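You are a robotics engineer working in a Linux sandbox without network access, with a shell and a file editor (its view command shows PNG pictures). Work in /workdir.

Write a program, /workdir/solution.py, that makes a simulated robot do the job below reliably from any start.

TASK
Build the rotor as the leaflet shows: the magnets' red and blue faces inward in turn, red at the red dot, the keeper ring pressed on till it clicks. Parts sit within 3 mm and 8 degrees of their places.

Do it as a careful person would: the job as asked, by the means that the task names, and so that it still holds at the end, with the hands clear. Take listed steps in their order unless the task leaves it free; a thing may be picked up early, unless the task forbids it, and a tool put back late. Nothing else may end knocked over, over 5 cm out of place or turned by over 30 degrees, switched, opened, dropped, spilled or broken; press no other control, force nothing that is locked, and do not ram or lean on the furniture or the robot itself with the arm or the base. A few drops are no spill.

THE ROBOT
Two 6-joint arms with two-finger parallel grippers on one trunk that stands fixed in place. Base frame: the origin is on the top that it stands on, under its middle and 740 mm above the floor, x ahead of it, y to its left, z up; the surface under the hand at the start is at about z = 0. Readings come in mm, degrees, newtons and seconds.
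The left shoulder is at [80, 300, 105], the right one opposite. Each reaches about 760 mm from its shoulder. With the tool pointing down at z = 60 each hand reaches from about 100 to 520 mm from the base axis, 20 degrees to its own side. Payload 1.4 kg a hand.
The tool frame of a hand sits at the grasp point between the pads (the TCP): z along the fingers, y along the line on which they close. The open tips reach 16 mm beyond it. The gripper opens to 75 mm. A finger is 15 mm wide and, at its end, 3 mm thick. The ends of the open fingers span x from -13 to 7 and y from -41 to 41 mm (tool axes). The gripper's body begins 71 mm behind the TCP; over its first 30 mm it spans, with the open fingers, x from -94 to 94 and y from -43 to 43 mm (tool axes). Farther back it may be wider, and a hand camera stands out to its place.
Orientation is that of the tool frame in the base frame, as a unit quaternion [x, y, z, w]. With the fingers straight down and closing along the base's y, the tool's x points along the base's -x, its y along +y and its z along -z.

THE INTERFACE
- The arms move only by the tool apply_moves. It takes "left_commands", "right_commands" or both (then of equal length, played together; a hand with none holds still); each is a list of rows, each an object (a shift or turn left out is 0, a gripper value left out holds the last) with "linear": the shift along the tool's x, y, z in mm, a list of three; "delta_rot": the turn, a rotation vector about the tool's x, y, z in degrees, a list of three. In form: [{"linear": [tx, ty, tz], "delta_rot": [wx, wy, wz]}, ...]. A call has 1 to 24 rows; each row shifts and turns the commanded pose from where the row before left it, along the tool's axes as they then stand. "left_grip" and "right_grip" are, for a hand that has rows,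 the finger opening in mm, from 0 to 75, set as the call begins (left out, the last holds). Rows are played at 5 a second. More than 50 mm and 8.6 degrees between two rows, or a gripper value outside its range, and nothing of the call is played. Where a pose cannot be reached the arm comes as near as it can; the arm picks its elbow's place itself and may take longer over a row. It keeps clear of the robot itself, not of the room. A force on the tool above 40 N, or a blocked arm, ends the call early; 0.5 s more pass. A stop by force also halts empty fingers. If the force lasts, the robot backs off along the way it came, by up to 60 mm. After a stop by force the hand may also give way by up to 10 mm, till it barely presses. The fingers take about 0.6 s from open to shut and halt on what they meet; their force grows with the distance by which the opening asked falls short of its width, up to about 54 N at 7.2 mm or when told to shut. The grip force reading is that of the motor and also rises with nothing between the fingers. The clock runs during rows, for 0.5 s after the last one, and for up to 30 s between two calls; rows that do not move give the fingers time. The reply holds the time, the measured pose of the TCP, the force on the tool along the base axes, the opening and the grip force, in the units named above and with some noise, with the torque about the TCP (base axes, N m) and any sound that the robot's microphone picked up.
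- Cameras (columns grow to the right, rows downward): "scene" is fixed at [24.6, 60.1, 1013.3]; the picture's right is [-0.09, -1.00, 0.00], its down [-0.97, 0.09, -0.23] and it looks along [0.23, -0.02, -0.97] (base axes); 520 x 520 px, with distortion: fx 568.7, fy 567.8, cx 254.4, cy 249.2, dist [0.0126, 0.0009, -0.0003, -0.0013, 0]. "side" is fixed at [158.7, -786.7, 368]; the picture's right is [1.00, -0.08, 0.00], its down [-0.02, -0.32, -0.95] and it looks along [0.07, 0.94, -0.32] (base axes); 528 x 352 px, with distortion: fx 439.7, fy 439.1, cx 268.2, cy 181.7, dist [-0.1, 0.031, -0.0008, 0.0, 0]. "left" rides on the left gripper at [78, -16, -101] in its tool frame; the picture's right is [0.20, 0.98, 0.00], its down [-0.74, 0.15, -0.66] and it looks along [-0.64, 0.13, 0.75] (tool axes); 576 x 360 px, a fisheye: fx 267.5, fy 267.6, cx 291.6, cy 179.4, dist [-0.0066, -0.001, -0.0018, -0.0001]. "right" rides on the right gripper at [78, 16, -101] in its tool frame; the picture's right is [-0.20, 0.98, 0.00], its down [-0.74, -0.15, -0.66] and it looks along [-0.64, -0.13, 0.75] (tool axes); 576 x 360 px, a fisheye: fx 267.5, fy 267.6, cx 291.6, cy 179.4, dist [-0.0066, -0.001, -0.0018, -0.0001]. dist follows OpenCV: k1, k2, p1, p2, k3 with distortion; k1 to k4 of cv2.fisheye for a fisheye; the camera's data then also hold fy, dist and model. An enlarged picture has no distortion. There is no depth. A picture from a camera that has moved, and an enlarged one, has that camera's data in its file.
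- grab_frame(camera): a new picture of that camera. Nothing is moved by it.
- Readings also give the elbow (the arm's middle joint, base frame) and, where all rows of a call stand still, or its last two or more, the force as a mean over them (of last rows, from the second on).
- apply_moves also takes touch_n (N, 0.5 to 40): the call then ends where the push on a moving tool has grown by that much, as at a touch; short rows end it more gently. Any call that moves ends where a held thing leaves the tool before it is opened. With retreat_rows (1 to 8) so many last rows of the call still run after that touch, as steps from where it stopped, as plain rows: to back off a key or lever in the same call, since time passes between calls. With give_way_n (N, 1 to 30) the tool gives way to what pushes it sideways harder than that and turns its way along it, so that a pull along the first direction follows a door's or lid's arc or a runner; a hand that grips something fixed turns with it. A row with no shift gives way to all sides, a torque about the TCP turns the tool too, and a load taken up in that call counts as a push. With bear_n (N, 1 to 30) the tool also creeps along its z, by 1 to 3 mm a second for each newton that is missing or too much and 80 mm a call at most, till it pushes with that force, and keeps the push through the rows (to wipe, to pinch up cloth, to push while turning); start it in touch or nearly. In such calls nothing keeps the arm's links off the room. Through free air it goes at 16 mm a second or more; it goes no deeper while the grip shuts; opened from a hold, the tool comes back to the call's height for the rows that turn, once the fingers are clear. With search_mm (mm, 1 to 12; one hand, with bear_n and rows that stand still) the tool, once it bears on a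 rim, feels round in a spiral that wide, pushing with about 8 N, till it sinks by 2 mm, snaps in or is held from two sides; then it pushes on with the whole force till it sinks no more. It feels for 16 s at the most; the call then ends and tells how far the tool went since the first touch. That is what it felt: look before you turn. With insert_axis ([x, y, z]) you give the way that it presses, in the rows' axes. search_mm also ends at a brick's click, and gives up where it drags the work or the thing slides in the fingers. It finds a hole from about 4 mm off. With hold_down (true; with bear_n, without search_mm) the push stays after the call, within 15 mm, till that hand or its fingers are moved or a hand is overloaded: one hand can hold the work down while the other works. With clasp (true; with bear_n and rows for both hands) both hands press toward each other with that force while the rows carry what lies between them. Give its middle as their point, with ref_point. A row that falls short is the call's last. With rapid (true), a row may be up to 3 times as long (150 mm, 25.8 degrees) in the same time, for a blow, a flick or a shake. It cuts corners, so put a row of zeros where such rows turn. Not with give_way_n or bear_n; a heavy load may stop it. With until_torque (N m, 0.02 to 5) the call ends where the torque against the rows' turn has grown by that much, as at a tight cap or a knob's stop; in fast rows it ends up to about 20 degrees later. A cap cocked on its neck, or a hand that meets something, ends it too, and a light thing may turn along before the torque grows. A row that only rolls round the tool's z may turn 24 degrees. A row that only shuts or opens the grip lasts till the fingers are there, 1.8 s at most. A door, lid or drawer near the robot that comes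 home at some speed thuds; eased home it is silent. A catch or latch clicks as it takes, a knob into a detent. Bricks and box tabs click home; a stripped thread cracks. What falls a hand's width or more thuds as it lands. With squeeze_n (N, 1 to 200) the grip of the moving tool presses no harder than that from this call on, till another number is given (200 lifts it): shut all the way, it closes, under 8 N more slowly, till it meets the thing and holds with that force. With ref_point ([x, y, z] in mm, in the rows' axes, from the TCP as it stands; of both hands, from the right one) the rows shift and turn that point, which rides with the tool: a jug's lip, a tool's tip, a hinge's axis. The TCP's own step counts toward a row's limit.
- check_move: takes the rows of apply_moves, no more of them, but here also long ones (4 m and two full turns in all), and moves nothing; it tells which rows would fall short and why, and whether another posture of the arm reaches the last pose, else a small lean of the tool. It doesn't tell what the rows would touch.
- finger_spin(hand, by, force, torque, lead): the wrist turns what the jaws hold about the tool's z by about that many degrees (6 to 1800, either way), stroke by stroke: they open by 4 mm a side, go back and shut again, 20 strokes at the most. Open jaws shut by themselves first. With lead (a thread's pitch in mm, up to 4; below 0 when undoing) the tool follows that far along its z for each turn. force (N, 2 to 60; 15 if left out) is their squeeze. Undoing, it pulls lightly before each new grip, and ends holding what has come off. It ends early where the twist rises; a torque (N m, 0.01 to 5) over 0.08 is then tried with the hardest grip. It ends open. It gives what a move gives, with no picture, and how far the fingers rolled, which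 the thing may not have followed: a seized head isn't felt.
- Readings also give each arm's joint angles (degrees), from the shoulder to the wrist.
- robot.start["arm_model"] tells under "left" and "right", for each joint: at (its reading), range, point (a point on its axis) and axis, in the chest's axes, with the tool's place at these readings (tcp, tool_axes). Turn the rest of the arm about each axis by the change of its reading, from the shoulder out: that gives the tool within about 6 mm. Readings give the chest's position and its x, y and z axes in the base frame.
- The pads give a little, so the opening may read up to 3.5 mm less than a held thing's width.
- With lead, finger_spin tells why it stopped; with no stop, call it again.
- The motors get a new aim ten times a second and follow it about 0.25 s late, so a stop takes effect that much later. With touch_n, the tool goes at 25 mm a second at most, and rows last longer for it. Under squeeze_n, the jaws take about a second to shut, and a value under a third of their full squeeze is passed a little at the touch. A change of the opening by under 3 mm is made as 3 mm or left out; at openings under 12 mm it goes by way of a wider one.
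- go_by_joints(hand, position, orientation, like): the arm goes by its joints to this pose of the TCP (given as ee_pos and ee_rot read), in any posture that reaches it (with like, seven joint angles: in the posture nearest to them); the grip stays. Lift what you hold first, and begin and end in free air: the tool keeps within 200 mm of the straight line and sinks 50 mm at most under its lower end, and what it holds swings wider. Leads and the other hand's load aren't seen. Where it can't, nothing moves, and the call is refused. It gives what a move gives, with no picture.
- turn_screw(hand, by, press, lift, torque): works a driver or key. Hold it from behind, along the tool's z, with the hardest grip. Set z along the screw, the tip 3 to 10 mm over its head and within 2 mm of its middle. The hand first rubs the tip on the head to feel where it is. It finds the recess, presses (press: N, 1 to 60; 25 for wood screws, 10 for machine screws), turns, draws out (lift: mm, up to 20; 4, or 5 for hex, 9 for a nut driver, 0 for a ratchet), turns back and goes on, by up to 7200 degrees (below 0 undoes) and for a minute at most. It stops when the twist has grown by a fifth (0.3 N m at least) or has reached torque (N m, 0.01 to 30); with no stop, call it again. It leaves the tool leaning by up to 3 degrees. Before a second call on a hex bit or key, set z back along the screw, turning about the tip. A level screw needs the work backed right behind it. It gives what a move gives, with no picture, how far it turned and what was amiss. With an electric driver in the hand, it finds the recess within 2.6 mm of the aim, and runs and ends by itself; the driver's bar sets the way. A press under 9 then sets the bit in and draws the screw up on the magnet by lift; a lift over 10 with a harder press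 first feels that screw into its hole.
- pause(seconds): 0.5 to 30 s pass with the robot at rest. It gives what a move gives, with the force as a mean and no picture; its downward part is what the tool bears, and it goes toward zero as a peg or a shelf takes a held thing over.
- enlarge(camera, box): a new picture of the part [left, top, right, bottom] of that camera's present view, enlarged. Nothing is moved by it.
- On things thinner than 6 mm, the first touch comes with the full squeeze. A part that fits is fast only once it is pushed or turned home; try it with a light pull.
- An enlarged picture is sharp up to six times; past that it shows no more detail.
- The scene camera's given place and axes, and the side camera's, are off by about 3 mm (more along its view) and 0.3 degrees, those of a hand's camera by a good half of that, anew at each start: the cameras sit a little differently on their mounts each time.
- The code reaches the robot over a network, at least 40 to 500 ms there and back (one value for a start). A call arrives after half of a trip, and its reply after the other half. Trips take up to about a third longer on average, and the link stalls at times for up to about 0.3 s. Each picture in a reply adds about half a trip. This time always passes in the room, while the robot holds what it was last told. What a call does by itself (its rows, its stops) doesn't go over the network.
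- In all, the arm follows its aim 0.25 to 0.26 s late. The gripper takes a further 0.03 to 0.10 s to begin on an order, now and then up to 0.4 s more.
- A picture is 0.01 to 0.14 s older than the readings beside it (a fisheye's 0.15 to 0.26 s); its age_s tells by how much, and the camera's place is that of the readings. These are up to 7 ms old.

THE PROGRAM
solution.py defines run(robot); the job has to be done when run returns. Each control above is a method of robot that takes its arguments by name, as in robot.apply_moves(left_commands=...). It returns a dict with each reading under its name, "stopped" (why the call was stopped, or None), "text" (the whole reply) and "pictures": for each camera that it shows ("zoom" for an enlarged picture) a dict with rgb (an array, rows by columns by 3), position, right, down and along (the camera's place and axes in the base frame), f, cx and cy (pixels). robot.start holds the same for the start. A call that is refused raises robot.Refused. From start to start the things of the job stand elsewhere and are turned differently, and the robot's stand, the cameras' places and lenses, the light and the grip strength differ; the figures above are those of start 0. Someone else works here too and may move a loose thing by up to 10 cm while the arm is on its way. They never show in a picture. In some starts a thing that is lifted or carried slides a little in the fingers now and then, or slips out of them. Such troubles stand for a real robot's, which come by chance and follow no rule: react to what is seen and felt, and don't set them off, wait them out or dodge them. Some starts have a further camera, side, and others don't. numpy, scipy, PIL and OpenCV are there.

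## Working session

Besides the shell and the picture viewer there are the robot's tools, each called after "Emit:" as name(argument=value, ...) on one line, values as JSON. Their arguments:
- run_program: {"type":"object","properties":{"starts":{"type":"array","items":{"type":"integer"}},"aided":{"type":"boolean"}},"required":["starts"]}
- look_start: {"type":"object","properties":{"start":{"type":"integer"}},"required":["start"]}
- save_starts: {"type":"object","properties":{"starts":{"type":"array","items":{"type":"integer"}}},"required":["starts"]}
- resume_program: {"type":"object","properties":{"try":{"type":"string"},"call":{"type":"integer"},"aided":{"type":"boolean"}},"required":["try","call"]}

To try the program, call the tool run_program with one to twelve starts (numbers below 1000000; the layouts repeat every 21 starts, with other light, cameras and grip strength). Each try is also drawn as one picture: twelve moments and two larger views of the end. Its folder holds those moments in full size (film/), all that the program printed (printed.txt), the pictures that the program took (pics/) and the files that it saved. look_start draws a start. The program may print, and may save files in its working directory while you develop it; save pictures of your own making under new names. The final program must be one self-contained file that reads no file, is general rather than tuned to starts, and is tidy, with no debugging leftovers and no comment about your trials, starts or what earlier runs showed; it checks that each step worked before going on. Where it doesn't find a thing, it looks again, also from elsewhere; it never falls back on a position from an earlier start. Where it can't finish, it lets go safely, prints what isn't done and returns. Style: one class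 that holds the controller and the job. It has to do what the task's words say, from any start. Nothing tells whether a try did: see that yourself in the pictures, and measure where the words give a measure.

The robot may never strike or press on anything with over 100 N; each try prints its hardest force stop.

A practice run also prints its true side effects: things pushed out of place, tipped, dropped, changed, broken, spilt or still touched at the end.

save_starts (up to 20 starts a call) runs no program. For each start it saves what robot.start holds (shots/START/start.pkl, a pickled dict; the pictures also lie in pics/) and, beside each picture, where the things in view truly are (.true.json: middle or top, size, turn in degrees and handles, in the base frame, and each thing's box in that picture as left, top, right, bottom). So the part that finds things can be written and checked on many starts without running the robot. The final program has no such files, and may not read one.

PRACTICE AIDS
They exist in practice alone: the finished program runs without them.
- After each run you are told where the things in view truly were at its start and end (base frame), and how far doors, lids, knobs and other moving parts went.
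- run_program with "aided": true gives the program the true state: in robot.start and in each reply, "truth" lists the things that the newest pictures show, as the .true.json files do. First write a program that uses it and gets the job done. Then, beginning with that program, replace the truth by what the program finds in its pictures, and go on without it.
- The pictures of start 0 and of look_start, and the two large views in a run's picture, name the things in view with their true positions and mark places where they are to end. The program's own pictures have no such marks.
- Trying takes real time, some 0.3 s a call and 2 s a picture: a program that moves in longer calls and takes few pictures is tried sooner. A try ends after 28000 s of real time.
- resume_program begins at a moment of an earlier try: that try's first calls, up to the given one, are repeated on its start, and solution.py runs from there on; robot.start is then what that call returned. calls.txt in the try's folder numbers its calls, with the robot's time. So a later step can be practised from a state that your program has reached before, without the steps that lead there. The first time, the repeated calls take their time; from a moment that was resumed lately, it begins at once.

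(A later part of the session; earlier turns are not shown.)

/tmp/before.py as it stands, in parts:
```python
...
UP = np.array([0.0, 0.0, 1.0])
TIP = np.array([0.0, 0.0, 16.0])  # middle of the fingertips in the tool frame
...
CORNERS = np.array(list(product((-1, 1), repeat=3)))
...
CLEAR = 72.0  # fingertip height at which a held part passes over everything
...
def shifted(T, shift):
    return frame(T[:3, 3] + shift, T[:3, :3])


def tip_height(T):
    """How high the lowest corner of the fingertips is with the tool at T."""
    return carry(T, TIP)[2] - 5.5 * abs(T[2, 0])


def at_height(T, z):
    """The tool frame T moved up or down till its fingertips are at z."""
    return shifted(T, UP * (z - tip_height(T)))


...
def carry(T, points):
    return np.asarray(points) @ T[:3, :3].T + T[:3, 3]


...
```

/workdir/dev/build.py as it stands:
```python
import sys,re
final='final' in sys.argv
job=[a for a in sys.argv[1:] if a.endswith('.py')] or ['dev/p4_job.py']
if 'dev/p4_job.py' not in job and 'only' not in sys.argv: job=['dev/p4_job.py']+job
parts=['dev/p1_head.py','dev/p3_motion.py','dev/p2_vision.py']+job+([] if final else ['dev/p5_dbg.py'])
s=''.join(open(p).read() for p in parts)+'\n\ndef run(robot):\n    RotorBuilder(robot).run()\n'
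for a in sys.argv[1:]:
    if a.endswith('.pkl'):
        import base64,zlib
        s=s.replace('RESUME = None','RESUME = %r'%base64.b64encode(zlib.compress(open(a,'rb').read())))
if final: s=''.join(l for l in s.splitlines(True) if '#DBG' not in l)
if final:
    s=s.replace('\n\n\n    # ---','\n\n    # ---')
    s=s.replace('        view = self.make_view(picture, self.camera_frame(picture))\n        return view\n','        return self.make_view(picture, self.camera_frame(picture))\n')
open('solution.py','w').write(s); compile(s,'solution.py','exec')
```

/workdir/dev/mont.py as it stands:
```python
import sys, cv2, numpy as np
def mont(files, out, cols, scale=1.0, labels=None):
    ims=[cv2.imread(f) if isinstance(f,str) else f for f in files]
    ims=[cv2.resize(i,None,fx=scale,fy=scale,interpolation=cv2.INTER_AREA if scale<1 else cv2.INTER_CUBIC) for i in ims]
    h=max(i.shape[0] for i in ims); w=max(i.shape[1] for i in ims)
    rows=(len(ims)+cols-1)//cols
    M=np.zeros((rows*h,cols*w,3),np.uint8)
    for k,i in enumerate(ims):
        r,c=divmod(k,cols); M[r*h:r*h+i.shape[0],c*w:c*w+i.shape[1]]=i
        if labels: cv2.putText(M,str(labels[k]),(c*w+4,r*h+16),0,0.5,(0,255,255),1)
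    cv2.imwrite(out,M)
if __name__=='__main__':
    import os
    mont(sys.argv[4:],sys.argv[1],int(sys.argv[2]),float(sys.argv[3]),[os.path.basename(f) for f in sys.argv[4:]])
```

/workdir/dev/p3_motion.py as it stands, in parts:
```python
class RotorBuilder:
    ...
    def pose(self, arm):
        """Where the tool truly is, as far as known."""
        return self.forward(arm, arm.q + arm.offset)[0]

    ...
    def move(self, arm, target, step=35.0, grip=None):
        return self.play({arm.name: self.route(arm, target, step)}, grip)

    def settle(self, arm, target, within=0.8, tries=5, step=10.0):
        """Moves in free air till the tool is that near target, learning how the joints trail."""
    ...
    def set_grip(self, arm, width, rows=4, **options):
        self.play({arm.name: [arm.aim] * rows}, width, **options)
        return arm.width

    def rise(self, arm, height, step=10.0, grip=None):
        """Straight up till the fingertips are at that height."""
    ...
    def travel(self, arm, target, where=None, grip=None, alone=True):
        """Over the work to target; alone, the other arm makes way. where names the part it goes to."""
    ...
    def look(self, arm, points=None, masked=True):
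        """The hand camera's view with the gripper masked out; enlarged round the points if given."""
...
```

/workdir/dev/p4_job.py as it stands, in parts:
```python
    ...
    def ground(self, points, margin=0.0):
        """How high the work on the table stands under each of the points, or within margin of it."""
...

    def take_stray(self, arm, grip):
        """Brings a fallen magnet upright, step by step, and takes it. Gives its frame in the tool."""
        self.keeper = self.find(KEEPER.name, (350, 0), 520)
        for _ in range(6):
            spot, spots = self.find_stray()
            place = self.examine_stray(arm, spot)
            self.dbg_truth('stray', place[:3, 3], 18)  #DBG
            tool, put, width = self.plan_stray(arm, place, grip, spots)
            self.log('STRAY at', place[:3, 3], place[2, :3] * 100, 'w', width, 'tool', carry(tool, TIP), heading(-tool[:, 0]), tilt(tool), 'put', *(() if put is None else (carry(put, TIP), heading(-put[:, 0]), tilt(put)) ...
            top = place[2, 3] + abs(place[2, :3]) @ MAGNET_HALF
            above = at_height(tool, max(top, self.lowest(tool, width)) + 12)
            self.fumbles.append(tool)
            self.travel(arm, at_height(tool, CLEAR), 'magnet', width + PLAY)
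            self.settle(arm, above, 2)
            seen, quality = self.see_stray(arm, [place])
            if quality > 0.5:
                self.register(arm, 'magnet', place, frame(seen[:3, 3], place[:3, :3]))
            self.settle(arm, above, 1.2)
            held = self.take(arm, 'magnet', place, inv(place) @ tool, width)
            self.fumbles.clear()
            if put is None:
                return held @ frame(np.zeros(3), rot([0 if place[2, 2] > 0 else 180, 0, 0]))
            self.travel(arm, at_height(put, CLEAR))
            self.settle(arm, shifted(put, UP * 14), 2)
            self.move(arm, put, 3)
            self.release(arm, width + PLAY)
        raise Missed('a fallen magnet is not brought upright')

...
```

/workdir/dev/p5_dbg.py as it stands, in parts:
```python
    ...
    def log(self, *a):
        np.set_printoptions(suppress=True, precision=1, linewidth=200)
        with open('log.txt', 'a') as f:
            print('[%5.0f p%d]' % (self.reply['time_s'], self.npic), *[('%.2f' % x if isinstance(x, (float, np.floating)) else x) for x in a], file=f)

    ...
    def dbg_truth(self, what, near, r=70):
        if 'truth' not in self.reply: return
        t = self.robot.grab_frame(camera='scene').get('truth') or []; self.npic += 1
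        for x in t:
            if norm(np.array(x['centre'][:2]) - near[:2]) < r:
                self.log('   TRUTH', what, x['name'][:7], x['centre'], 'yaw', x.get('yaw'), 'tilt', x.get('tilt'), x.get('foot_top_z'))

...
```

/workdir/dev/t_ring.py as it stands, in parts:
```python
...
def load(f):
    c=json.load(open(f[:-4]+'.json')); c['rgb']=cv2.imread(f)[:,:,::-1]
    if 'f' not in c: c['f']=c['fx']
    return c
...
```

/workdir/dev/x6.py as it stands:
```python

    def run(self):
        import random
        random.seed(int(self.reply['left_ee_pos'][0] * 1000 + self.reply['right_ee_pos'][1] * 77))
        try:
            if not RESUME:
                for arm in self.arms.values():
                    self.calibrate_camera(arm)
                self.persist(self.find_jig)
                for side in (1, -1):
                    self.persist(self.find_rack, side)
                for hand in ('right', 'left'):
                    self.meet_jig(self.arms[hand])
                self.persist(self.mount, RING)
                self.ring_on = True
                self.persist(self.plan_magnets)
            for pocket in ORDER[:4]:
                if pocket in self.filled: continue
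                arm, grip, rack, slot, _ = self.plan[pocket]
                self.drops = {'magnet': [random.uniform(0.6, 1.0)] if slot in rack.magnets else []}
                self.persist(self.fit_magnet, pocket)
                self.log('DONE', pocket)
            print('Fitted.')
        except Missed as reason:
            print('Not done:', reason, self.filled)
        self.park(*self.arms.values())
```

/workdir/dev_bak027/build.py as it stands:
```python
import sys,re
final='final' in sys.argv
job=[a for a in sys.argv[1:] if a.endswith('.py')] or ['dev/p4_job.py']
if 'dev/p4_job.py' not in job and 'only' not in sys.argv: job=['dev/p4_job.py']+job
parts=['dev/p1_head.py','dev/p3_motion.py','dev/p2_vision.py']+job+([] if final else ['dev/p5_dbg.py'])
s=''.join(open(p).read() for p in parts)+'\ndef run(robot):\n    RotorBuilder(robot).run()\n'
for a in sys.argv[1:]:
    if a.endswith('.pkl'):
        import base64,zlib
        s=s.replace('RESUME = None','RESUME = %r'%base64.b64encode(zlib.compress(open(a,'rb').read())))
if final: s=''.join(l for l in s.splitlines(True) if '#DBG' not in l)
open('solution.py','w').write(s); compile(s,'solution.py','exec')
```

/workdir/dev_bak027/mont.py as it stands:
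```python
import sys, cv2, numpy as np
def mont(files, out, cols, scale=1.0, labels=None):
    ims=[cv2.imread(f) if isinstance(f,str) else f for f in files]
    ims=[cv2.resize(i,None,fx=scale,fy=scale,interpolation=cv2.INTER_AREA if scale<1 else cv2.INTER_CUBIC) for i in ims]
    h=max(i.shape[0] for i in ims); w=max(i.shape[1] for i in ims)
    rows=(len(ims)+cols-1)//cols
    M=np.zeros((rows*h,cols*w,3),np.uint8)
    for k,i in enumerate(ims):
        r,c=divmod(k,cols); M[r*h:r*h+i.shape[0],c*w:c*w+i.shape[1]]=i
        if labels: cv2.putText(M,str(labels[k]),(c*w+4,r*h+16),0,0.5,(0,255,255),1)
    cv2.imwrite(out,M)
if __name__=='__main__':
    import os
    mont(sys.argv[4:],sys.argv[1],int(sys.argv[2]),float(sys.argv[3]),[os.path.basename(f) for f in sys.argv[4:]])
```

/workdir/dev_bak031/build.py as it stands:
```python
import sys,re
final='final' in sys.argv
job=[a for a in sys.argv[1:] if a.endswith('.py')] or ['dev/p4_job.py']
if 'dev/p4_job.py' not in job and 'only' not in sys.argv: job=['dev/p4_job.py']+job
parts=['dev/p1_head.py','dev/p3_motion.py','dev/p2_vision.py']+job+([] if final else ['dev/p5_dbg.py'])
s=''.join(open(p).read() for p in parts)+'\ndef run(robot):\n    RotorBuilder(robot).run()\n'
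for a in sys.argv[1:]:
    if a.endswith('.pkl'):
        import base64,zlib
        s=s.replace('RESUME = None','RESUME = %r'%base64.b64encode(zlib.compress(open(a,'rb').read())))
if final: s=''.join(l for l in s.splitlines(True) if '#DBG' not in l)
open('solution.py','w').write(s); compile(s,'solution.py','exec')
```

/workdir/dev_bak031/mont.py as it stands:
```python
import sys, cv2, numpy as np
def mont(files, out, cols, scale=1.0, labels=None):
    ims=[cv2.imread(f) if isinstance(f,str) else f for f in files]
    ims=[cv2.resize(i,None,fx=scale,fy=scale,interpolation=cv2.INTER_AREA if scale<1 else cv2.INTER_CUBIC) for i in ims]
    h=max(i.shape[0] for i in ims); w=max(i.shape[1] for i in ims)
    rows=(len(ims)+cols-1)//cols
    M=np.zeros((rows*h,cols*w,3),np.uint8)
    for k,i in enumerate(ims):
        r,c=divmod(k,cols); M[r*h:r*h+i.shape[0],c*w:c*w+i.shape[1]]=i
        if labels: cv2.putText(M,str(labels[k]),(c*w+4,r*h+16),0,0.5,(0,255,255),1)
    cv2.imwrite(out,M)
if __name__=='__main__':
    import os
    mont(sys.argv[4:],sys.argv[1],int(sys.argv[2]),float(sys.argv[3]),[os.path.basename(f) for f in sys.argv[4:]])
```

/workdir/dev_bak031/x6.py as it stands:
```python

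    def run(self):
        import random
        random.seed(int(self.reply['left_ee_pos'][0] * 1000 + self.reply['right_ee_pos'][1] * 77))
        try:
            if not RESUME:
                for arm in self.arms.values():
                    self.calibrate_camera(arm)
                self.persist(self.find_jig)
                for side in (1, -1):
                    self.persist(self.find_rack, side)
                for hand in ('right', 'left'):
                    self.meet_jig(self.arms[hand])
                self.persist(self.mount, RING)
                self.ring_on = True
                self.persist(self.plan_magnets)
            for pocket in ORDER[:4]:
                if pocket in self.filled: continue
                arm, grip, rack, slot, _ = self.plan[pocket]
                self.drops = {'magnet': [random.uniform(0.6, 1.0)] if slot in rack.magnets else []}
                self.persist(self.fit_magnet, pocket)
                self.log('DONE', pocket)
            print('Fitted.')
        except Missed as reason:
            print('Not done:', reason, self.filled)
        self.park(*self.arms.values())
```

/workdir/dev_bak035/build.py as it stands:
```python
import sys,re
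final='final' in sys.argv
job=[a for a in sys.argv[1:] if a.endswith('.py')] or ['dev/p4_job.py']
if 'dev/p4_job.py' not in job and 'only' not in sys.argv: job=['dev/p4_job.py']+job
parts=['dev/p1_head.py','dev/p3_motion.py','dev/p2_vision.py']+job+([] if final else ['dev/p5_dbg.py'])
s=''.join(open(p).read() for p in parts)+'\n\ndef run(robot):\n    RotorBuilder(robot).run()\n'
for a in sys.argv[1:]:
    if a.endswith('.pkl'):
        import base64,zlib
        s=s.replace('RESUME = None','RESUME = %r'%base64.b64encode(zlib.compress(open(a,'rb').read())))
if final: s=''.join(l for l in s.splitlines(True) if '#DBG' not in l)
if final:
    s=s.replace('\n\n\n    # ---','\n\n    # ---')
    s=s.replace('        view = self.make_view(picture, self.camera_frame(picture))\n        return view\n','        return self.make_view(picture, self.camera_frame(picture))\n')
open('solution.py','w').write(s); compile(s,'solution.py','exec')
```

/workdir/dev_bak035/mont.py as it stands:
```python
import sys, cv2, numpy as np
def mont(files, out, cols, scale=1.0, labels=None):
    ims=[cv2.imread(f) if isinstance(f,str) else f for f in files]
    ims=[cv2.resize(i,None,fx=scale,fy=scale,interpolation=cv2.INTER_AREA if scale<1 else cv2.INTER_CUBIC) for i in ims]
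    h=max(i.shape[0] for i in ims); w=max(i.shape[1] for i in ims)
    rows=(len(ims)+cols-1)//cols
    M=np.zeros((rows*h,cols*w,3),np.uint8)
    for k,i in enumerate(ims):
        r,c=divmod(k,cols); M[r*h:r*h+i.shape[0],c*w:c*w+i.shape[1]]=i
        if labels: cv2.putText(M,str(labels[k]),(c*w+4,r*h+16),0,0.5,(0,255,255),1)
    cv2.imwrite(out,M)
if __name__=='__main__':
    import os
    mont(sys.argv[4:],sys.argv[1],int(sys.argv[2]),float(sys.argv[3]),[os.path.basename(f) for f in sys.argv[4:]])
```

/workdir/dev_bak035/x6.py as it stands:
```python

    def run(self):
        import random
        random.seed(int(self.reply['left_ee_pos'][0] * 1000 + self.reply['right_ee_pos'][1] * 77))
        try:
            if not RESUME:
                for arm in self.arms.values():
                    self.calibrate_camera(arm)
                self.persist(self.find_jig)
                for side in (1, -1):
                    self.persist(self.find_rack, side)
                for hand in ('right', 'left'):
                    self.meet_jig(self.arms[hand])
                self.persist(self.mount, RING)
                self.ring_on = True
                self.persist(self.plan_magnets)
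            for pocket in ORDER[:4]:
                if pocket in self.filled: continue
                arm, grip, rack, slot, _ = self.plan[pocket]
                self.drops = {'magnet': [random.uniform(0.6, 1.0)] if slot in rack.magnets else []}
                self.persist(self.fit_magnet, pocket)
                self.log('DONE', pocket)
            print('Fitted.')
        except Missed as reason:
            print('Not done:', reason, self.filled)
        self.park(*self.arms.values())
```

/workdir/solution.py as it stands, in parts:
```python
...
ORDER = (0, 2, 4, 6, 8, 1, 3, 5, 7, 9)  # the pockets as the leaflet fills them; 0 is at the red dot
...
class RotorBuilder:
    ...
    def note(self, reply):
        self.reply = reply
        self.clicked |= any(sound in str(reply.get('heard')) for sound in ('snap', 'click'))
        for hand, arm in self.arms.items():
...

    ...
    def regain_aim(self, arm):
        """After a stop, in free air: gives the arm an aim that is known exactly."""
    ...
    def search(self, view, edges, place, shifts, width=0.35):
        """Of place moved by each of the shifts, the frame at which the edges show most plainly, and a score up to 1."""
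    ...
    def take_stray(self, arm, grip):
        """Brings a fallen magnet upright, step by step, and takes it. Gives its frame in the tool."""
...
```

```bash
cd /workdir && grep -n "self.settle(arm, shifted(put" -B4 -A5 dev/p4_job.py && cat > dev/x8.py <<'E'

    def release(self, arm, width):
        if arm.load and arm.load[0] == 'magnet' and self.ground(carry(self.pose(arm), TIP)[None])[0] == 0:
            spot = carry(self.pose(arm), TIP)
            self.log('RELEASE', spot, 'bias', arm.bias, 'tool z', self.pose(arm)[:3, 2] * 100)
            self.dbg_truth('before release', spot, 45)
            self.look(arm, spot + 25 * CORNERS)
            arm.load = None
            if abs(arm.bias).max() > 0.8:
                arm.bias[:] = 0
                self.move(arm, self.pose(arm))
                self.dbg_truth('unbiased', spot, 45)
            self.set_grip(arm, min(width, 75))
            self.dbg_truth('opened', spot, 45)
            self.look(arm, spot + 25 * CORNERS)
            self.rise(arm, CLEAR)
            self.dbg_truth('risen', spot, 45)
            return
        arm.load = None
        if abs(arm.bias).max() > 0.8:
            arm.bias[:] = 0
            self.move(arm, self.pose(arm))
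        self.set_grip(arm, min(width, 75))
        self.rise(arm, CLEAR)
E
python3 dev/build.py dev/x8.py && echo built
```

```text
655-            self.fumbles.clear()
656-            if put is None:
657-                return held @ frame(np.zeros(3), rot([0 if place[2, 2] > 0 else 180, 0, 0]))
658-            self.travel(arm, at_height(put, CLEAR))
659:            self.settle(arm, shifted(put, UP * 14), 2)
660-            self.move(arm, put, 3)
661-            self.release(arm, width + PLAY)
662-        raise Missed('a fallen magnet is not brought upright')
663-
664-    # ------------------------------------------------------------------ the job
built
```

Emit:
run_program(starts=[88], aided=true)

```text
start 88: the program ran to its end; ended at 588 s after 412 calls; force stops 0; side effects: none; picture: runs/041_start88/film.png
truly, at the start (base frame, mm): steel rotor ring middle [405.0, 173.0, 15.0], turned 76.0 degrees; rotor magnet middle [235.0, 285.0, 20.0], turned -90.0 degrees; rotor magnet middle [235.0, 245.0, 20.0], turned -90.0 degrees; rotor magnet middle [235.0, 205.0, 20.0], turned 90.0 degrees; rotor magnet middle [235.0, 165.0, 20.0], turned -90.0 degrees; rotor magnet middle [235.0, 125.0, 20.0], turned 90.0 degrees; rotor magnet middle [235.0, -165.0, 20.0], turned 90.0 degrees; rotor magnet middle [235.0, -205.0, 20.0], turned 90.0 degrees; rotor magnet middle [235.0, -245.0, 20.0], turned -90.0 degrees; rotor magnet middle [235.0, -285.0, 20.0], turned 90.0 degrees; rotor magnet middle [235.0, -325.0, 20.0], turned -90.0 degrees; keeper ring middle [383.0, -213.0, 6.0], turned 154.0 degrees; leaflet middle [627.0, -52.0, 133.0], turned -82.0 degrees
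truly, at the end (base frame, mm): steel rotor ring middle [320.0, -20.0, 25.0], turned 54.0 degrees; rotor magnet middle [273.0, -20.0, 25.0], turned -90.0 degrees; rotor magnet middle [305.0, 25.0, 25.0], turned -162.0 degrees; rotor magnet middle [334.0, -65.0, 25.0], turned -162.0 degrees; rotor magnet middle [334.0, 25.0, 25.0], turned -18.0 degrees; rotor magnet middle [282.0, 7.0, 25.0], turned 54.0 degrees; rotor magnet middle [358.0, -48.0, 25.0], turned 54.0 degrees; rotor magnet middle [305.0, -65.0, 25.0], turned -18.0 degrees; rotor magnet middle [358.0, 7.0, 25.0], turned 126.0 degrees; rotor magnet middle [282.0, -48.0, 25.0], turned 126.0 degrees; rotor magnet middle [367.0, -20.0, 25.0], turned -90.0 degrees; keeper ring middle [320.0, -20.0, 40.0], turned 175.0 degrees
The rotor is built.
```

```bash
cd /workdir && cp final_040.py solution.py; d=$(ls -d runs/*_start88 | tail -1); echo $d; grep -h "MISSED\|RELEASE\|STRAY\|TRUTH \(stray\|before\|unb\|opened\|risen\)\|STATE\|left the tool" $d/log.txt | cut -c1-190 | head -60
```

```text
runs/041_start88
[   65 p16] STATE magnets 39
[  504 p129] STATE keeper 360
```

```bash
cd /workdir && md5sum solution.py final_040.py && cat > dev/x9.py <<'E'

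    def run(self):
        self.note(self.robot.start)
        for arm in self.arms.values():
            arm.aim, arm.adrift, arm.parked, arm.load = arm.read, True, True, None
            self.regain_aim(arm)
        self.filled = set(ORDER[:5])
        for pocket in ORDER[:6]:
            _, _, rack, slot, _ = self.plan[pocket]
            del rack.magnets[slot]
        arm, grip = self.plan[ORDER[5]][:2]
        try:
            self.take_stray(arm, grip)
            print('Taken.')
        except Missed as reason:
            print('Not done:', reason)
E
python3 dev/build.py dev/x8.py dev/x9.py runs/041_start88/state_magnets_39.pkl && echo built
```

```text
07f1bb99d960093831ddfc660700b34f  solution.py
07f1bb99d960093831ddfc660700b34f  final_040.py
built
```

Emit:
resume_program(try="040_start88", call=271, aided=true)

```text
start 88: the program ran to its end; ended at 668 s after 153 calls; force stops 0; side effects: none; picture: runs/042_start88/film.png
truly, at the start (base frame, mm): steel rotor ring middle [405.0, 173.0, 15.0], turned 76.0 degrees; rotor magnet middle [235.0, 285.0, 20.0], turned -90.0 degrees; rotor magnet middle [235.0, 245.0, 20.0], turned -90.0 degrees; rotor magnet middle [235.0, 205.0, 20.0], turned 90.0 degrees; rotor magnet middle [235.0, 165.0, 20.0], turned -90.0 degrees; rotor magnet middle [235.0, 125.0, 20.0], turned 90.0 degrees; rotor magnet middle [235.0, -165.0, 20.0], turned 90.0 degrees; rotor magnet middle [235.0, -205.0, 20.0], turned 90.0 degrees; rotor magnet middle [235.0, -245.0, 20.0], turned -90.0 degrees; rotor magnet middle [235.0, -285.0, 20.0], turned 90.0 degrees; rotor magnet middle [235.0, -325.0, 20.0], turned -90.0 degrees; keeper ring middle [383.0, -213.0, 6.0], turned 154.0 degrees; leaflet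 middle [627.0, -52.0, 133.0], turned -82.0 degrees
truly, at the end (base frame, mm): steel rotor ring middle [320.0, -20.0, 25.0], turned 55.0 degrees; rotor magnet middle [235.0, 285.0, 20.0], turned -90.0 degrees; rotor magnet middle [235.0, 245.0, 20.0], turned -90.0 degrees; rotor magnet middle [334.0, -65.0, 25.0], turned -162.0 degrees; rotor magnet middle [335.0, 25.0, 25.0], turned -18.0 degrees; rotor magnet middle [282.0, 8.0, 25.0], turned 54.0 degrees; rotor magnet middle [235.0, -165.0, 20.0], turned 90.0 degrees; rotor magnet middle [235.0, -205.0, 20.0], turned 90.0 degrees; rotor magnet middle [395.0, -421.0, 3.0], turned -88.0 degrees; rotor magnet middle [282.0, -48.0, 25.0], turned 126.0 degrees; rotor magnet middle [367.0, -20.0, 25.0], turned -90.0 degrees; keeper ring middle [383.0, -213.0, 6.0], turned 154.0 degrees; leaflet middle [627.0, -52.0, 133.0], turned -82.0 degrees
Not done: a fallen magnet is not brought upright
```

```bash
cd /workdir && cp final_040.py solution.py; d=$(ls -d runs/*_start88 | tail -1); echo $d; grep -h "MISSED\|RELEASE\|STRAY\|TRUTH\|left the tool" $d/log.txt | cut -c1-180 | head -40
```

```text
runs/042_start88
[  430 p4]    TRUTH stray rotor m [318.0, -389.0, 3.0] yaw -89.00 tilt 90 [0.0, 5.0]
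[  430 p4] STRAY at [ 309.4 -403.     2.5] [-100.   -0.    0.] w 24.00 tool [ 309.4 -403.    -1.7] 0.90 0.00 put [ 325.7 -395.5   -1.7] 45.00 0.00
[  450 p5] RELEASE [ 325.2 -394.9    1.2] bias [ 0.  -0.2  0.   0.   0.  -0. ] tool z [  -0.3   -0.2 -100. ]
[  450 p6]    TRUTH before release rotor m [332.0, -383.0, 3.0] yaw -45.00 tilt 90 [0.0, 5.0]
[  453 p8]    TRUTH opened rotor m [332.0, -383.0, 3.0] yaw -45.00 tilt 90 [0.0, 5.0]
[  456 p10]    TRUTH risen rotor m [332.0, -383.0, 3.0] yaw -45.00 tilt 90 [0.0, 5.0]
[  463 p13]    TRUTH stray rotor m [332.0, -383.0, 3.0] yaw -45.00 tilt 90 [0.0, 5.0]
[  463 p13] STRAY at [ 323.9 -397.3    2.5] [-100.   -0.   -0.] w 24.00 tool [ 318.3 -403.     1.4] -135.01 38.00 put [ 326.8 -395.5   20. ] 0.00 52.00
[  497 p14] RELEASE [ 337.4 -397.1   33.9] bias [ 0.  -0.2  0.   0.1 -0.  -0. ] tool z [ 81.9   0.2 -57.4]
[  497 p15]    TRUTH before release rotor m [341.0, -387.0, 15.0] yaw 91.00 tilt 18 [0.0, 30.0]
[  499 p17]    TRUTH opened rotor m [354.0, -387.0, 3.0] yaw 91.00 tilt 90 [0.0, 5.0]
[  504 p19]    TRUTH risen rotor m [354.0, -387.0, 3.0] yaw 91.00 tilt 90 [0.0, 5.0]
[  511 p22]    TRUTH stray rotor m [354.0, -387.0, 3.0] yaw 91.00 tilt 90 [0.0, 5.0]
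[  511 p22] STRAY at [ 345.7 -401.4    2.5] [-100.    0.   -0.] w 24.00 tool [ 345.7 -401.4   -1.7] 1.31 0.00 put [ 325.7 -431.5   -1.7] -135.00 0.00
[  538 p23] RELEASE [ 324.6 -431.8    1.3] bias [-0.1 -0.1 -0.3  0.1 -0.  -0.1] tool z [  -0.1    0.3 -100. ]
[  538 p24]    TRUTH before release rotor m [338.0, -417.0, 3.0] yaw -45.00 tilt 91 [0.0, 6.0]
[  541 p26]    TRUTH opened rotor m [338.0, -417.0, 3.0] yaw -45.00 tilt 90 [0.0, 5.0]
[  544 p28]    TRUTH risen rotor m [337.0, -416.0, 3.0] yaw -45.00 tilt 90 [0.0, 5.0]
[  551 p31] STRAY at [ 326.2 -431.4    2.5] [-100.   -0.    0.] w 24.00 tool [ 320.6 -437.     1.4] -134.64 38.00 put [ 362.8 -431.5   20. ] 0.00 52.00
[  583 p32] RELEASE [ 372.3 -433.9   33.3] bias [ 0.1 -0.2 -0.1 -0.1 -0.   0. ] tool z [ 81.8  -0.  -57.6]
[  583 p33]    TRUTH before release rotor m [376.0, -420.0, 15.0] yaw 91.00 tilt 17 [0.0, 30.0]
[  585 p35]    TRUTH opened rotor m [390.0, -420.0, 3.0] yaw 91.00 tilt 90 [0.0, 5.0]
[  590 p37]    TRUTH risen rotor m [390.0, -420.0, 3.0] yaw 91.00 tilt 90 [0.0, 5.0]
[  597 p40] STRAY at [ 378.7 -437.1    2.5] [-100.   -0.    0.] w 24.00 tool [ 378.7 -437.1   -1.7] 1.32 0.00 put [ 361.7 -431.5   -1.7] 45.00 0.00
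[  616 p41] RELEASE [ 362.  -430.1    1.7] bias [ 0.1 -0.2 -0.2 -0.1 -0.   0. ] tool z [   0.2   -0.  -100. ]
[  616 p42]    TRUTH before release rotor m [370.0, -417.0, 3.0] yaw 135.00 tilt 90 [0.0, 5.0]
[  618 p44]    TRUTH opened rotor m [370.0, -417.0, 3.0] yaw 135.00 tilt 90 [0.0, 5.0]
[  621 p46]    TRUTH risen rotor m [370.0, -417.0, 3.0] yaw 135.00 tilt 90 [0.0, 5.0]
[  628 p49] STRAY at [ 359.7 -432.3    2.5] [-100.   -0.    0.] w 24.00 tool [ 354.  -437.9    1.4] -135.15 38.00 put [ 362.8 -431.5   20. ] 0.00 52.00
[  661 p50] RELEASE [ 373.1 -434.5   33.8] bias [-0.1 -0.  -0.1  0.4 -0.3 -0.1] tool z [ 82.    0.  -57.3]
[  661 p51]    TRUTH before release rotor m [379.0, -421.0, 15.0] yaw -88.00 tilt 166 [0.0, 30.0]
[  663 p53]    TRUTH opened rotor m [395.0, -421.0, 3.0] yaw -88.00 tilt 90 [0.0, 5.0]
[  668 p55]    TRUTH risen rotor m [395.0, -421.0, 3.0] yaw -88.00 tilt 90 [0.0, 5.0]
```

```bash
cd /workdir && md5sum solution.py final_040.py; awk '/\[  463 p13\] STRAY/,/\[  499 p17\]/' runs/042_start88/log.txt | grep -v "^.* fit \|seek" | cut -c1-165 | head -34; python3 - <<'E'
import sys,cv2,glob
sys.path.insert(0,'dev')
from mont import mont
f=[x for x in sorted(glob.glob('runs/042_start88/pics/*.png')) if not x.split('/')[-1].startswith('000')]
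print(len(f),[x.split('/')[-1] for x in f[11:19]])
z=[x for x in f[11:19] if 'zoom' in x]
mont([cv2.resize(cv2.imread(x),(300,300)) for x in z],'dev/m2.png',4,1.0,[x.split('/')[-1] for x in z])
E
```

```text
07f1bb99d960093831ddfc660700b34f  solution.py
07f1bb99d960093831ddfc660700b34f  final_040.py
[  463 p13] STRAY at [ 323.9 -397.3    2.5] [-100.   -0.   -0.] w 24.00 tool [ 318.3 -403.     1.4] -135.01 38.00 put [ 326.8 -395.5   20. ] 0.00 52.00
[  466 p13]   mv r 2 tip [ 334.3 -383.5   71.5] tilt [0.2 0.6] yaw -17.1 w 74.90 F [0.8, 0.1, -1.4] 
[  471 p13]   mv r 26 tip [ 318.7 -401.4   74.2] tilt [ 26.5 -24.6] yaw -129.4 w 38.80 F [0.4, -1.4, -0.3] 
[  472 p13]   mv r 2 tip [ 317.8 -402.6   75.2] tilt [ 26.4 -26.8] yaw -134.8 w 38.80 F [2.5, -3.4, -0.4] 
[  474 p13]   mv r 7 tip [ 317.1 -402.    18.9] tilt [ 26.9 -26.7] yaw -135.1 w 38.80 F [-0.2, 0.4, 1.5] 
[  474 p13] try r 0 [-1.1  1.  -1.5] bias [ 0.  -0.2 -0.   0.1 -0.   0. ] fr [2.7 7.7 4.2 5.1 5.6 4.4]
[  474 p14] register [5.7 3.  0.3] [-0. -0.  0.]
[  476 p14]   mv r 2 tip [ 317.1 -401.6   20.3] tilt [ 27.1 -26.7] yaw -135.4 w 38.80 F [-0.5, 1.6, -0.6] 
[  476 p14] try r 0 [-1.1  1.3 -0.1] bias [ 0.1 -0.2 -0.1 -0.  -0.   0. ] fr [2.6 7.7 4.5 4.5 5.6 4.5]
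[  477 p14]   mv r 2 tip [ 319.7 -403.3   20. ] tilt [ 26.7 -27. ] yaw -134.7 w 38.80 F [-0.4, -0.6, 0.2] 
[  477 p14] try r 1 [ 1.4 -0.3 -0.4] bias [-0.  -0.2 -0.1  0.1  0.  -0. ] fr [2.6 7.7 4.6 3.4 5.6 4.6]
[  478 p14]   mv r 2 tip [ 318.4 -403.3   20. ] tilt [ 26.8 -26.9] yaw -135.0 w 38.80 F [0.4, 0.2, -0.3] 
[  478 p14] try r 2 [ 0.1 -0.3 -0.4] bias [-0.  -0.2 -0.1  0.2 -0.  -0. ] fr [2.6 7.7 4.6 3.7 5.6 4.5]
[  480 p14]   mv r 6 tip [ 318.1 -402.4    5.4] tilt [ 27.1 -26.6] yaw -135.3 w 38.80 F [-1.4, 2.0, 6.1] 
[  482 p14]   mv r 6 tip [ 320.5 -404.5    5.1] tilt [ 26.5 -27.1] yaw -134.3 w 22.80 F [1.2, -1.6, 2.9] 
[  485 p14]   mv r 12 tip [ 321.8 -404.2   75.4] tilt [ 26.3 -27.5] yaw -134.0 w 22.80 F [-1.0, -0.5, -0.7] 
[  491 p14]   mv r 30 tip [ 325.3 -396.4   75.9] tilt [ -0.4 -45.6] yaw -31.3 w 22.80 F [1.2, -1.2, 1.1] 
[  493 p14]   mv r 6 tip [ 325.6 -395.    76.5] tilt [ -0.1 -51.7] yaw -0.4 w 22.80 F [1.8, -0.8, 0.4] 
[  495 p14]   mv r 6 tip [ 327.4 -396.5   35.8] tilt [ -0.1 -52. ] yaw 0.0 w 22.80 F [-0.9, -0.1, 4.9] 
[  495 p14] try r 0 [ 0.7 -1.   1.8] bias [ 0.  -0.2  0.   0.1 -0.  -0. ] fr [2.5 7.7 5.5 4.5 5.7 4.4]
[  497 p14]   mv r 7 tip [ 337.4 -397.1   33.9] tilt [  0.6 -55. ] yaw 2.1 w 22.80 F [-2.5, 1.1, 7.0] 
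[  497 p14] RELEASE [ 337.4 -397.1   33.9] bias [ 0.  -0.2  0.   0.1 -0.  -0. ] tool z [ 81.9   0.2 -57.4]
[  497 p15]    TRUTH before release rotor m [341.0, -387.0, 15.0] yaw 91.00 tilt 18 [0.0, 30.0]
[  499 p16]   mv r 4 tip [ 337.9 -397.5   34.9] tilt [  0.5 -55.1] yaw 1.9 w 38.80 F [-0.5, 0.2, 1.2]  !!right hand out of reach, approached as far as the arm can: r
[  499 p17]    TRUTH opened rotor m [354.0, -387.0, 3.0] yaw 91.00 tilt 90 [0.0, 5.0]
55 ['337_zoom.png', '338_scene.png', '343_zoom.png', '355_scene.png', '356_zoom.png', '358_scene.png', '359_zoom.png', '363_scene.png']
```

View /workdir/dev/m2.png

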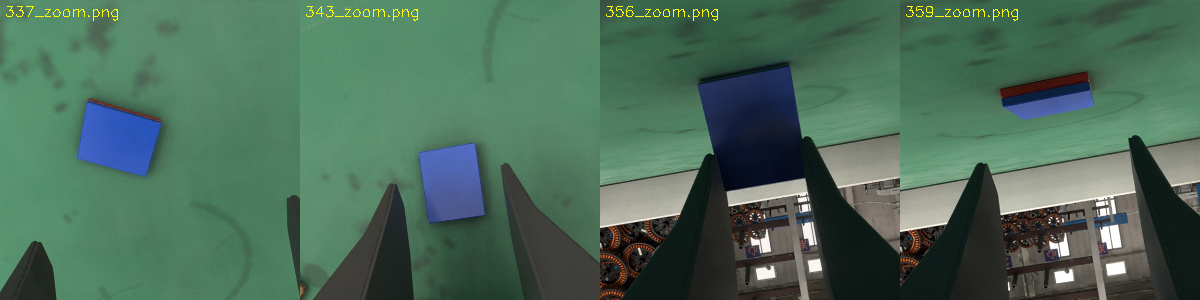

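```bash
cd /workdir && python3 - <<'E'
def sub(path,a,b):
    s=open(path).read(); assert s.count(a)==1,(path,a,s.count(a)); open(path,'w').write(s.replace(a,b))
sub('dev/p4_job.py',"""            self.travel(arm, at_height(put, CLEAR))
            self.settle(arm, shifted(put, UP * 14), 2)
            self.move(arm, put, 3)
""","""            self.set_down(arm, put)
""")
sub('dev/p4_job.py',"""    def take_stray(self, arm, grip):
""","""    def set_down(self, arm, target):
        \"\"\"Lowers the held magnet near target in small steps till the table takes it. Then eases the push,
        which bends the soft wrist forward and would tip the magnet.\"\"\"
        self.travel(arm, at_height(target, CLEAR))
        self.settle(arm, shifted(target, UP * 24), 1.5)
        for height in range(22, -11, -2):
            self.move(arm, shifted(target, UP * height))
            self.log('STEP', height, (self.pose(arm) - target)[:3, 3] - UP * height)  #DBG
            if self.pose(arm)[2, 3] > target[2, 3] + height + 3.5:
                break
        self.settle(arm, at_height(target, tip_height(self.pose(arm)) - 1), 1.2, 3)

    def take_stray(self, arm, grip):
""")
E
python3 dev/build.py dev/x8.py dev/x9.py runs/041_start88/state_magnets_39.pkl && echo built
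```

```text
built
```

Emit:
resume_program(try="040_start88", call=271, aided=true)

```text
start 88: the program ran to its end; ended at 550 s after 88 calls; force stops 0; side effects: mr magnet is still touched; picture: runs/043_start88/film.png
truly, at the start (base frame, mm): steel rotor ring middle [405.0, 173.0, 15.0], turned 76.0 degrees; rotor magnet middle [235.0, 285.0, 20.0], turned -90.0 degrees; rotor magnet middle [235.0, 245.0, 20.0], turned -90.0 degrees; rotor magnet middle [235.0, 205.0, 20.0], turned 90.0 degrees; rotor magnet middle [235.0, 165.0, 20.0], turned -90.0 degrees; rotor magnet middle [235.0, 125.0, 20.0], turned 90.0 degrees; rotor magnet middle [235.0, -165.0, 20.0], turned 90.0 degrees; rotor magnet middle [235.0, -205.0, 20.0], turned 90.0 degrees; rotor magnet middle [235.0, -245.0, 20.0], turned -90.0 degrees; rotor magnet middle [235.0, -285.0, 20.0], turned 90.0 degrees; rotor magnet middle [235.0, -325.0, 20.0], turned -90.0 degrees; keeper ring middle [383.0, -213.0, 6.0], turned 154.0 degrees; leaflet middle [627.0, -52.0, 133.0], turned -82.0 degrees
truly, at the end (base frame, mm): steel rotor ring middle [320.0, -20.0, 25.0], turned 55.0 degrees; rotor magnet middle [235.0, 285.0, 20.0], turned -90.0 degrees; rotor magnet middle [235.0, 245.0, 20.0], turned -90.0 degrees; rotor magnet middle [334.0, -65.0, 25.0], turned -162.0 degrees; rotor magnet middle [335.0, 25.0, 25.0], turned -18.0 degrees; rotor magnet middle [282.0, 8.0, 25.0], turned 54.0 degrees; rotor magnet middle [235.0, -165.0, 20.0], turned 90.0 degrees; rotor magnet middle [235.0, -205.0, 20.0], turned 90.0 degrees; rotor magnet middle [329.0, -383.0, 63.0], turned 92.0 degrees; rotor magnet middle [282.0, -48.0, 25.0], turned 126.0 degrees; rotor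 magnet middle [367.0, -20.0, 25.0], turned -90.0 degrees; keeper ring middle [383.0, -213.0, 6.0], turned 154.0 degrees; leaflet middle [627.0, -52.0, 133.0], turned -82.0 degrees
Taken.
```

```bash
cd /workdir && cp final_040.py solution.py; d=$(ls -d runs/*_start88 | tail -1); echo $d; grep -h "MISSED\|RELEASE\|STRAY\|TRUTH \(before\|risen\)\|STEP\|left the tool" $d/log.txt | cut -c13-130 | head -44
```

```text
runs/043_start88
TRAY at [ 309.4 -403.2    2.5] [-100.   -0.    0.] w 24.00 tool [ 309.4 -403.2   -1.7] 0.85 0.00 put [ 325.7 -395.5   
TEP 22 [ 1.   0.5 -0. ]
TEP 20 [-0.6 -1.1 -0.5]
TEP 18 [ 0.1 -0.1 -0.8]
TEP 16 [1.  0.1 0.6]
TEP 14 [ 0.4 -1.  -0.5]
TEP 12 [ 1.2 -0.2  0.9]
TEP 10 [ 0.2 -0.4  0.2]
TEP 8 [ 1.2 -0.2  0.9]
TEP 6 [ 0.3 -0.2 -0.2]
TEP 4 [ 1.4 -0.3  1.6]
TEP 2 [ 0.7 -0.6  1. ]
TEP 0 [1.2 0.4 2.7]
TEP -2 [ 0.8 -0.8  4.7]
ELEASE [ 326.7 -395.5    1.4] bias [ 0.  -0.   0.2 -0.2 -0.  -0.1] tool z [   0.2    0.  -100. ]
  TRUTH before release rotor m [333.0, -384.0, 3.0] yaw -45.00 tilt 90 [0.0, 5.0]
   TRUTH risen rotor m [333.0, -384.0, 3.0] yaw -45.00 tilt 90 [0.0, 5.0]
STRAY at [ 324.5 -398.6    2.5] [-100.   -0.   -0.] w 24.00 tool [ 318.9 -404.3    1.4] -134.40 38.00 put [ 326.8 -395
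STEP 22 [-0.2  0.9 -1.5]
STEP 20 [-0.9 -0.1 -0.1]
STEP 18 [-0.4  0.9 -1.8]
STEP 16 [ 0.  -0.6  0.2]
STEP 14 [ 2.  -0.4  1.9]
STEP 12 [ 2.5 -2.   3.4]
STEP 10 [ 3.4 -1.8  5.3]
RELEASE [ 327.6 -396.6   35.8] bias [ 0.2 -0.2  0.2  0.2  0.1  0.2] tool z [ 79.2  -0.3 -61. ]
   TRUTH before release rotor m [334.0, -384.0, 15.0] yaw 91.00 tilt 1 [0.0, 30.0]
   TRUTH risen rotor m [334.0, -384.0, 15.0] yaw 91.00 tilt 0 [0.0, 30.0]
STRAY at [ 325.5 -399.    15. ] [ -0.  -0. 100.] w 5.00 tool [ 325.5 -399.    23.5] 91.87 0.00 put
```

```bash
cd /workdir && python3 dev/build.py dev/x8.py dev/x6.py && echo built
```

```text
built
```

Emit:
run_program(starts=[88,7,12,16], aided=true)

```text
start 88: the program ran to its end; ended at 823 s after 532 calls; force stops 0; side effects: none; picture: runs/044_start88/film.png
truly, at the start (base frame, mm): steel rotor ring middle [405.0, 173.0, 15.0], turned 76.0 degrees; rotor magnet middle [235.0, 285.0, 20.0], turned -90.0 degrees; rotor magnet middle [235.0, 245.0, 20.0], turned -90.0 degrees; rotor magnet middle [235.0, 205.0, 20.0], turned 90.0 degrees; rotor magnet middle [235.0, 165.0, 20.0], turned -90.0 degrees; rotor magnet middle [235.0, 125.0, 20.0], turned 90.0 degrees; rotor magnet middle [235.0, -165.0, 20.0], turned 90.0 degrees; rotor magnet middle [235.0, -205.0, 20.0], turned 90.0 degrees; rotor magnet middle [235.0, -245.0, 20.0], turned -90.0 degrees; rotor magnet middle [235.0, -285.0, 20.0], turned 90.0 degrees; rotor magnet middle [235.0, -325.0, 20.0], turned -90.0 degrees; keeper ring middle [383.0, -213.0, 6.0], turned 154.0 degrees; leaflet middle [627.0, -52.0, 133.0], turned -82.0 degrees
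truly, at the end (base frame, mm): 
Fitted.

start 7: the program ran to its end; ended at 876 s after 581 calls; force stops 0; side effects: none; picture: runs/044_start7/film.png
truly, at the start (base frame, mm): steel rotor ring middle [405.0, 254.0, 15.0], turned -159.0 degrees; rotor magnet middle [235.0, 335.0, 20.0], turned -90.0 degrees; rotor magnet middle [235.0, 295.0, 20.0], turned -90.0 degrees; rotor magnet middle [235.0, 255.0, 20.0], turned 90.0 degrees; rotor magnet middle [235.0, 215.0, 20.0], turned -90.0 degrees; rotor magnet middle [235.0, 175.0, 20.0], turned 90.0 degrees; rotor magnet middle [235.0, -115.0, 20.0], turned 90.0 degrees; rotor magnet middle [235.0, -155.0, 20.0], turned 90.0 degrees; rotor magnet middle [235.0, -195.0, 20.0], turned -90.0 degrees; rotor magnet middle [235.0, -235.0, 20.0], turned 90.0 degrees; rotor magnet middle [235.0, -275.0, 20.0], turned -90.0 degrees; keeper ring middle [393.0, -185.0, 6.0], turned 82.0 degrees; leaflet middle [637.0, 61.0, 133.0], turned -79.0 degrees
truly, at the end (base frame, mm): steel rotor ring middle [320.0, 30.0, 25.0], turned 165.0 degrees; rotor magnet middle [235.0, 335.0, 20.0], turned -90.0 degrees; rotor magnet middle [235.0, 295.0, 20.0], turned -90.0 degrees; rotor magnet middle [335.0, 75.0, 25.0], turned -18.0 degrees; rotor magnet middle [367.0, 30.0, 25.0], turned 90.0 degrees; rotor magnet middle [282.0, 58.0, 25.0], turned 54.0 degrees; rotor magnet middle [235.0, -115.0, 20.0], turned 90.0 degrees; rotor magnet middle [235.0, -155.0, 20.0], turned 90.0 degrees; rotor magnet middle [235.0, -195.0, 20.0], turned -90.0 degrees; rotor magnet middle [282.0, 2.0, 25.0], turned 127.0 degrees; rotor magnet middle [235.0, -275.0, 20.0], turned -90.0 degrees; keeper ring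 middle [393.0, -185.0, 6.0], turned 82.0 degrees
Fitted.

start 12: the program ran to its end; ended at 1244 s after 707 calls; force stops 0; side effects: none; picture: runs/044_start12/film.png
truly, at the start (base frame, mm): steel rotor ring middle [357.0, 422.0, 15.0], turned 172.0 degrees; rotor magnet middle [235.0, 435.0, 20.0], turned -90.0 degrees; rotor magnet middle [235.0, 395.0, 20.0], turned -90.0 degrees; rotor magnet middle [235.0, 355.0, 20.0], turned 90.0 degrees; rotor magnet middle [235.0, 315.0, 20.0], turned -90.0 degrees; rotor magnet middle [235.0, 275.0, 20.0], turned 90.0 degrees; rotor magnet middle [235.0, -15.0, 20.0], turned 90.0 degrees; rotor magnet middle [235.0, -55.0, 20.0], turned 90.0 degrees; rotor magnet middle [235.0, -95.0, 20.0], turned -90.0 degrees; rotor magnet middle [235.0, -135.0, 20.0], turned 90.0 degrees; rotor magnet middle [235.0, -175.0, 20.0], turned -90.0 degrees; keeper ring middle [356.0, -85.0, 6.0], turned -46.0 degrees; leaflet middle [618.0, 14.0, 133.0], turned -90.0 degrees
truly, at the end (base frame, mm): 
Fitted.

start 16: the program ran to its end; ended at 325 s after 194 calls; force stops 0; side effects: none; picture: runs/044_start16/film.png
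truly, at the start (base frame, mm): steel rotor ring middle [379.0, 251.0, 15.0], turned -97.0 degrees; rotor magnet middle [235.0, 335.0, 20.0], turned -90.0 degrees; rotor magnet middle [235.0, 295.0, 20.0], turned -90.0 degrees; rotor magnet middle [235.0, 255.0, 20.0], turned 90.0 degrees; rotor magnet middle [235.0, 215.0, 20.0], turned -90.0 degrees; rotor magnet middle [235.0, 175.0, 20.0], turned 90.0 degrees; rotor magnet middle [235.0, -115.0, 20.0], turned 90.0 degrees; rotor magnet middle [235.0, -155.0, 20.0], turned 90.0 degrees; rotor magnet middle [235.0, -195.0, 20.0], turned -90.0 degrees; rotor magnet middle [235.0, -235.0, 20.0], turned 90.0 degrees; rotor magnet middle [235.0, -275.0, 20.0], turned -90.0 degrees; keeper ring middle [350.0, -258.0, 6.0], turned 123.0 degrees; leaflet middle [618.0, -4.0, 133.0], turned -102.0 degrees
truly, at the end (base frame, mm): steel rotor ring middle [320.0, 30.0, 25.0], turned -133.0 degrees; rotor magnet middle [235.0, 335.0, 20.0], turned -90.0 degrees; rotor magnet middle [235.0, 295.0, 20.0], turned -90.0 degrees; rotor magnet middle [235.0, 255.0, 20.0], turned 90.0 degrees; rotor magnet middle [342.0, 54.0, 29.0], turned -70.0 degrees; rotor magnet middle [235.0, 175.0, 20.0], turned 90.0 degrees; rotor magnet middle [235.0, -115.0, 20.0], turned 90.0 degrees; rotor magnet middle [235.0, -155.0, 20.0], turned 90.0 degrees; rotor magnet middle [235.0, -195.0, 20.0], turned -90.0 degrees; rotor magnet middle [235.0, -235.0, 20.0], turned 90.0 degrees; rotor magnet middle [235.0, -275.0, 20.0], turned -90.0 degrees; keeper ring middle [350.0, -258.0, 6.0], turned 123.0 degrees
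Not done: the fingers did not close on the part set()
```

```bash
cd /workdir && cp final_040.py solution.py; r=$(ls runs | cut -d_ -f1 | sort | tail -1); for d in runs/${r}_*; do echo "$d drops $(grep -c 'DROP' $d/log.txt) rounds $(grep -c 'STRAY at' $d/log.txt) done $(grep -c DONE $d/log.txt)"; grep "MISSED" $d/log.txt | grep -v purpose | cut -c1-90; python3 - $d <<'E'
import sys,re
L=open(sys.argv[1]+'/log.txt').read().split('\n'); o=[]
for i,l in enumerate(L):
    if 'STEP' in l: h=l.split('STEP')[1].split()[0]
    if 'RELEASE' in l and abs(float(l.split('tool z')[1].strip(' []').split()[-1]))<70:
        t=[re.search(r'TRUTH (\w+).*tilt (\d+)',m).groups() for m in L[i:i+14] if 'TRUTH' in m and 'rotor m' in m]
        o.append('h%s '%h+'/'.join(b for a,b in t if a in('before','risen')))
print('  stands (stop height, tilt before/after):',o)
E
done
```

```text
runs/044_start12 drops 4 rounds 15 done 4
[  195 p35] MISSED the fingers did not close on the part
[  793 p141] MISSED the fingers did not close on the part
  stands (stop height, tilt before/after): ['h-4 2/0', 'h2 3/0', 'h-2 178/180', 'h14 ']
runs/044_start16 drops 1 rounds 5 done 0
[  129 p30] MISSED the fingers did not close on the part
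[  175 p41] MISSED the fingers did not close on the part
[  225 p53] MISSED the fingers did not close on the part
[  265 p64] MISSED the fingers did not close on the part
[  313 p75] MISSED the fingers did not close on the part
  stands (stop height, tilt before/after): []
runs/044_start7 drops 4 rounds 12 done 4
[  146 p32] MISSED the fingers did not close on the part
[  208 p45] MISSED the fingers did not close on the part
[  264 p58] MISSED the fingers did not close on the part
[  318 p71] MISSED the fingers did not close on the part
  stands (stop height, tilt before/after): ['h0 179', 'h4 2/0']
runs/044_start88 drops 4 rounds 11 done 4
[  148 p31] MISSED the fingers did not close on the part
  stands (stop height, tilt before/after): ['h2 179', 'h4 ', 'h0 ']
```

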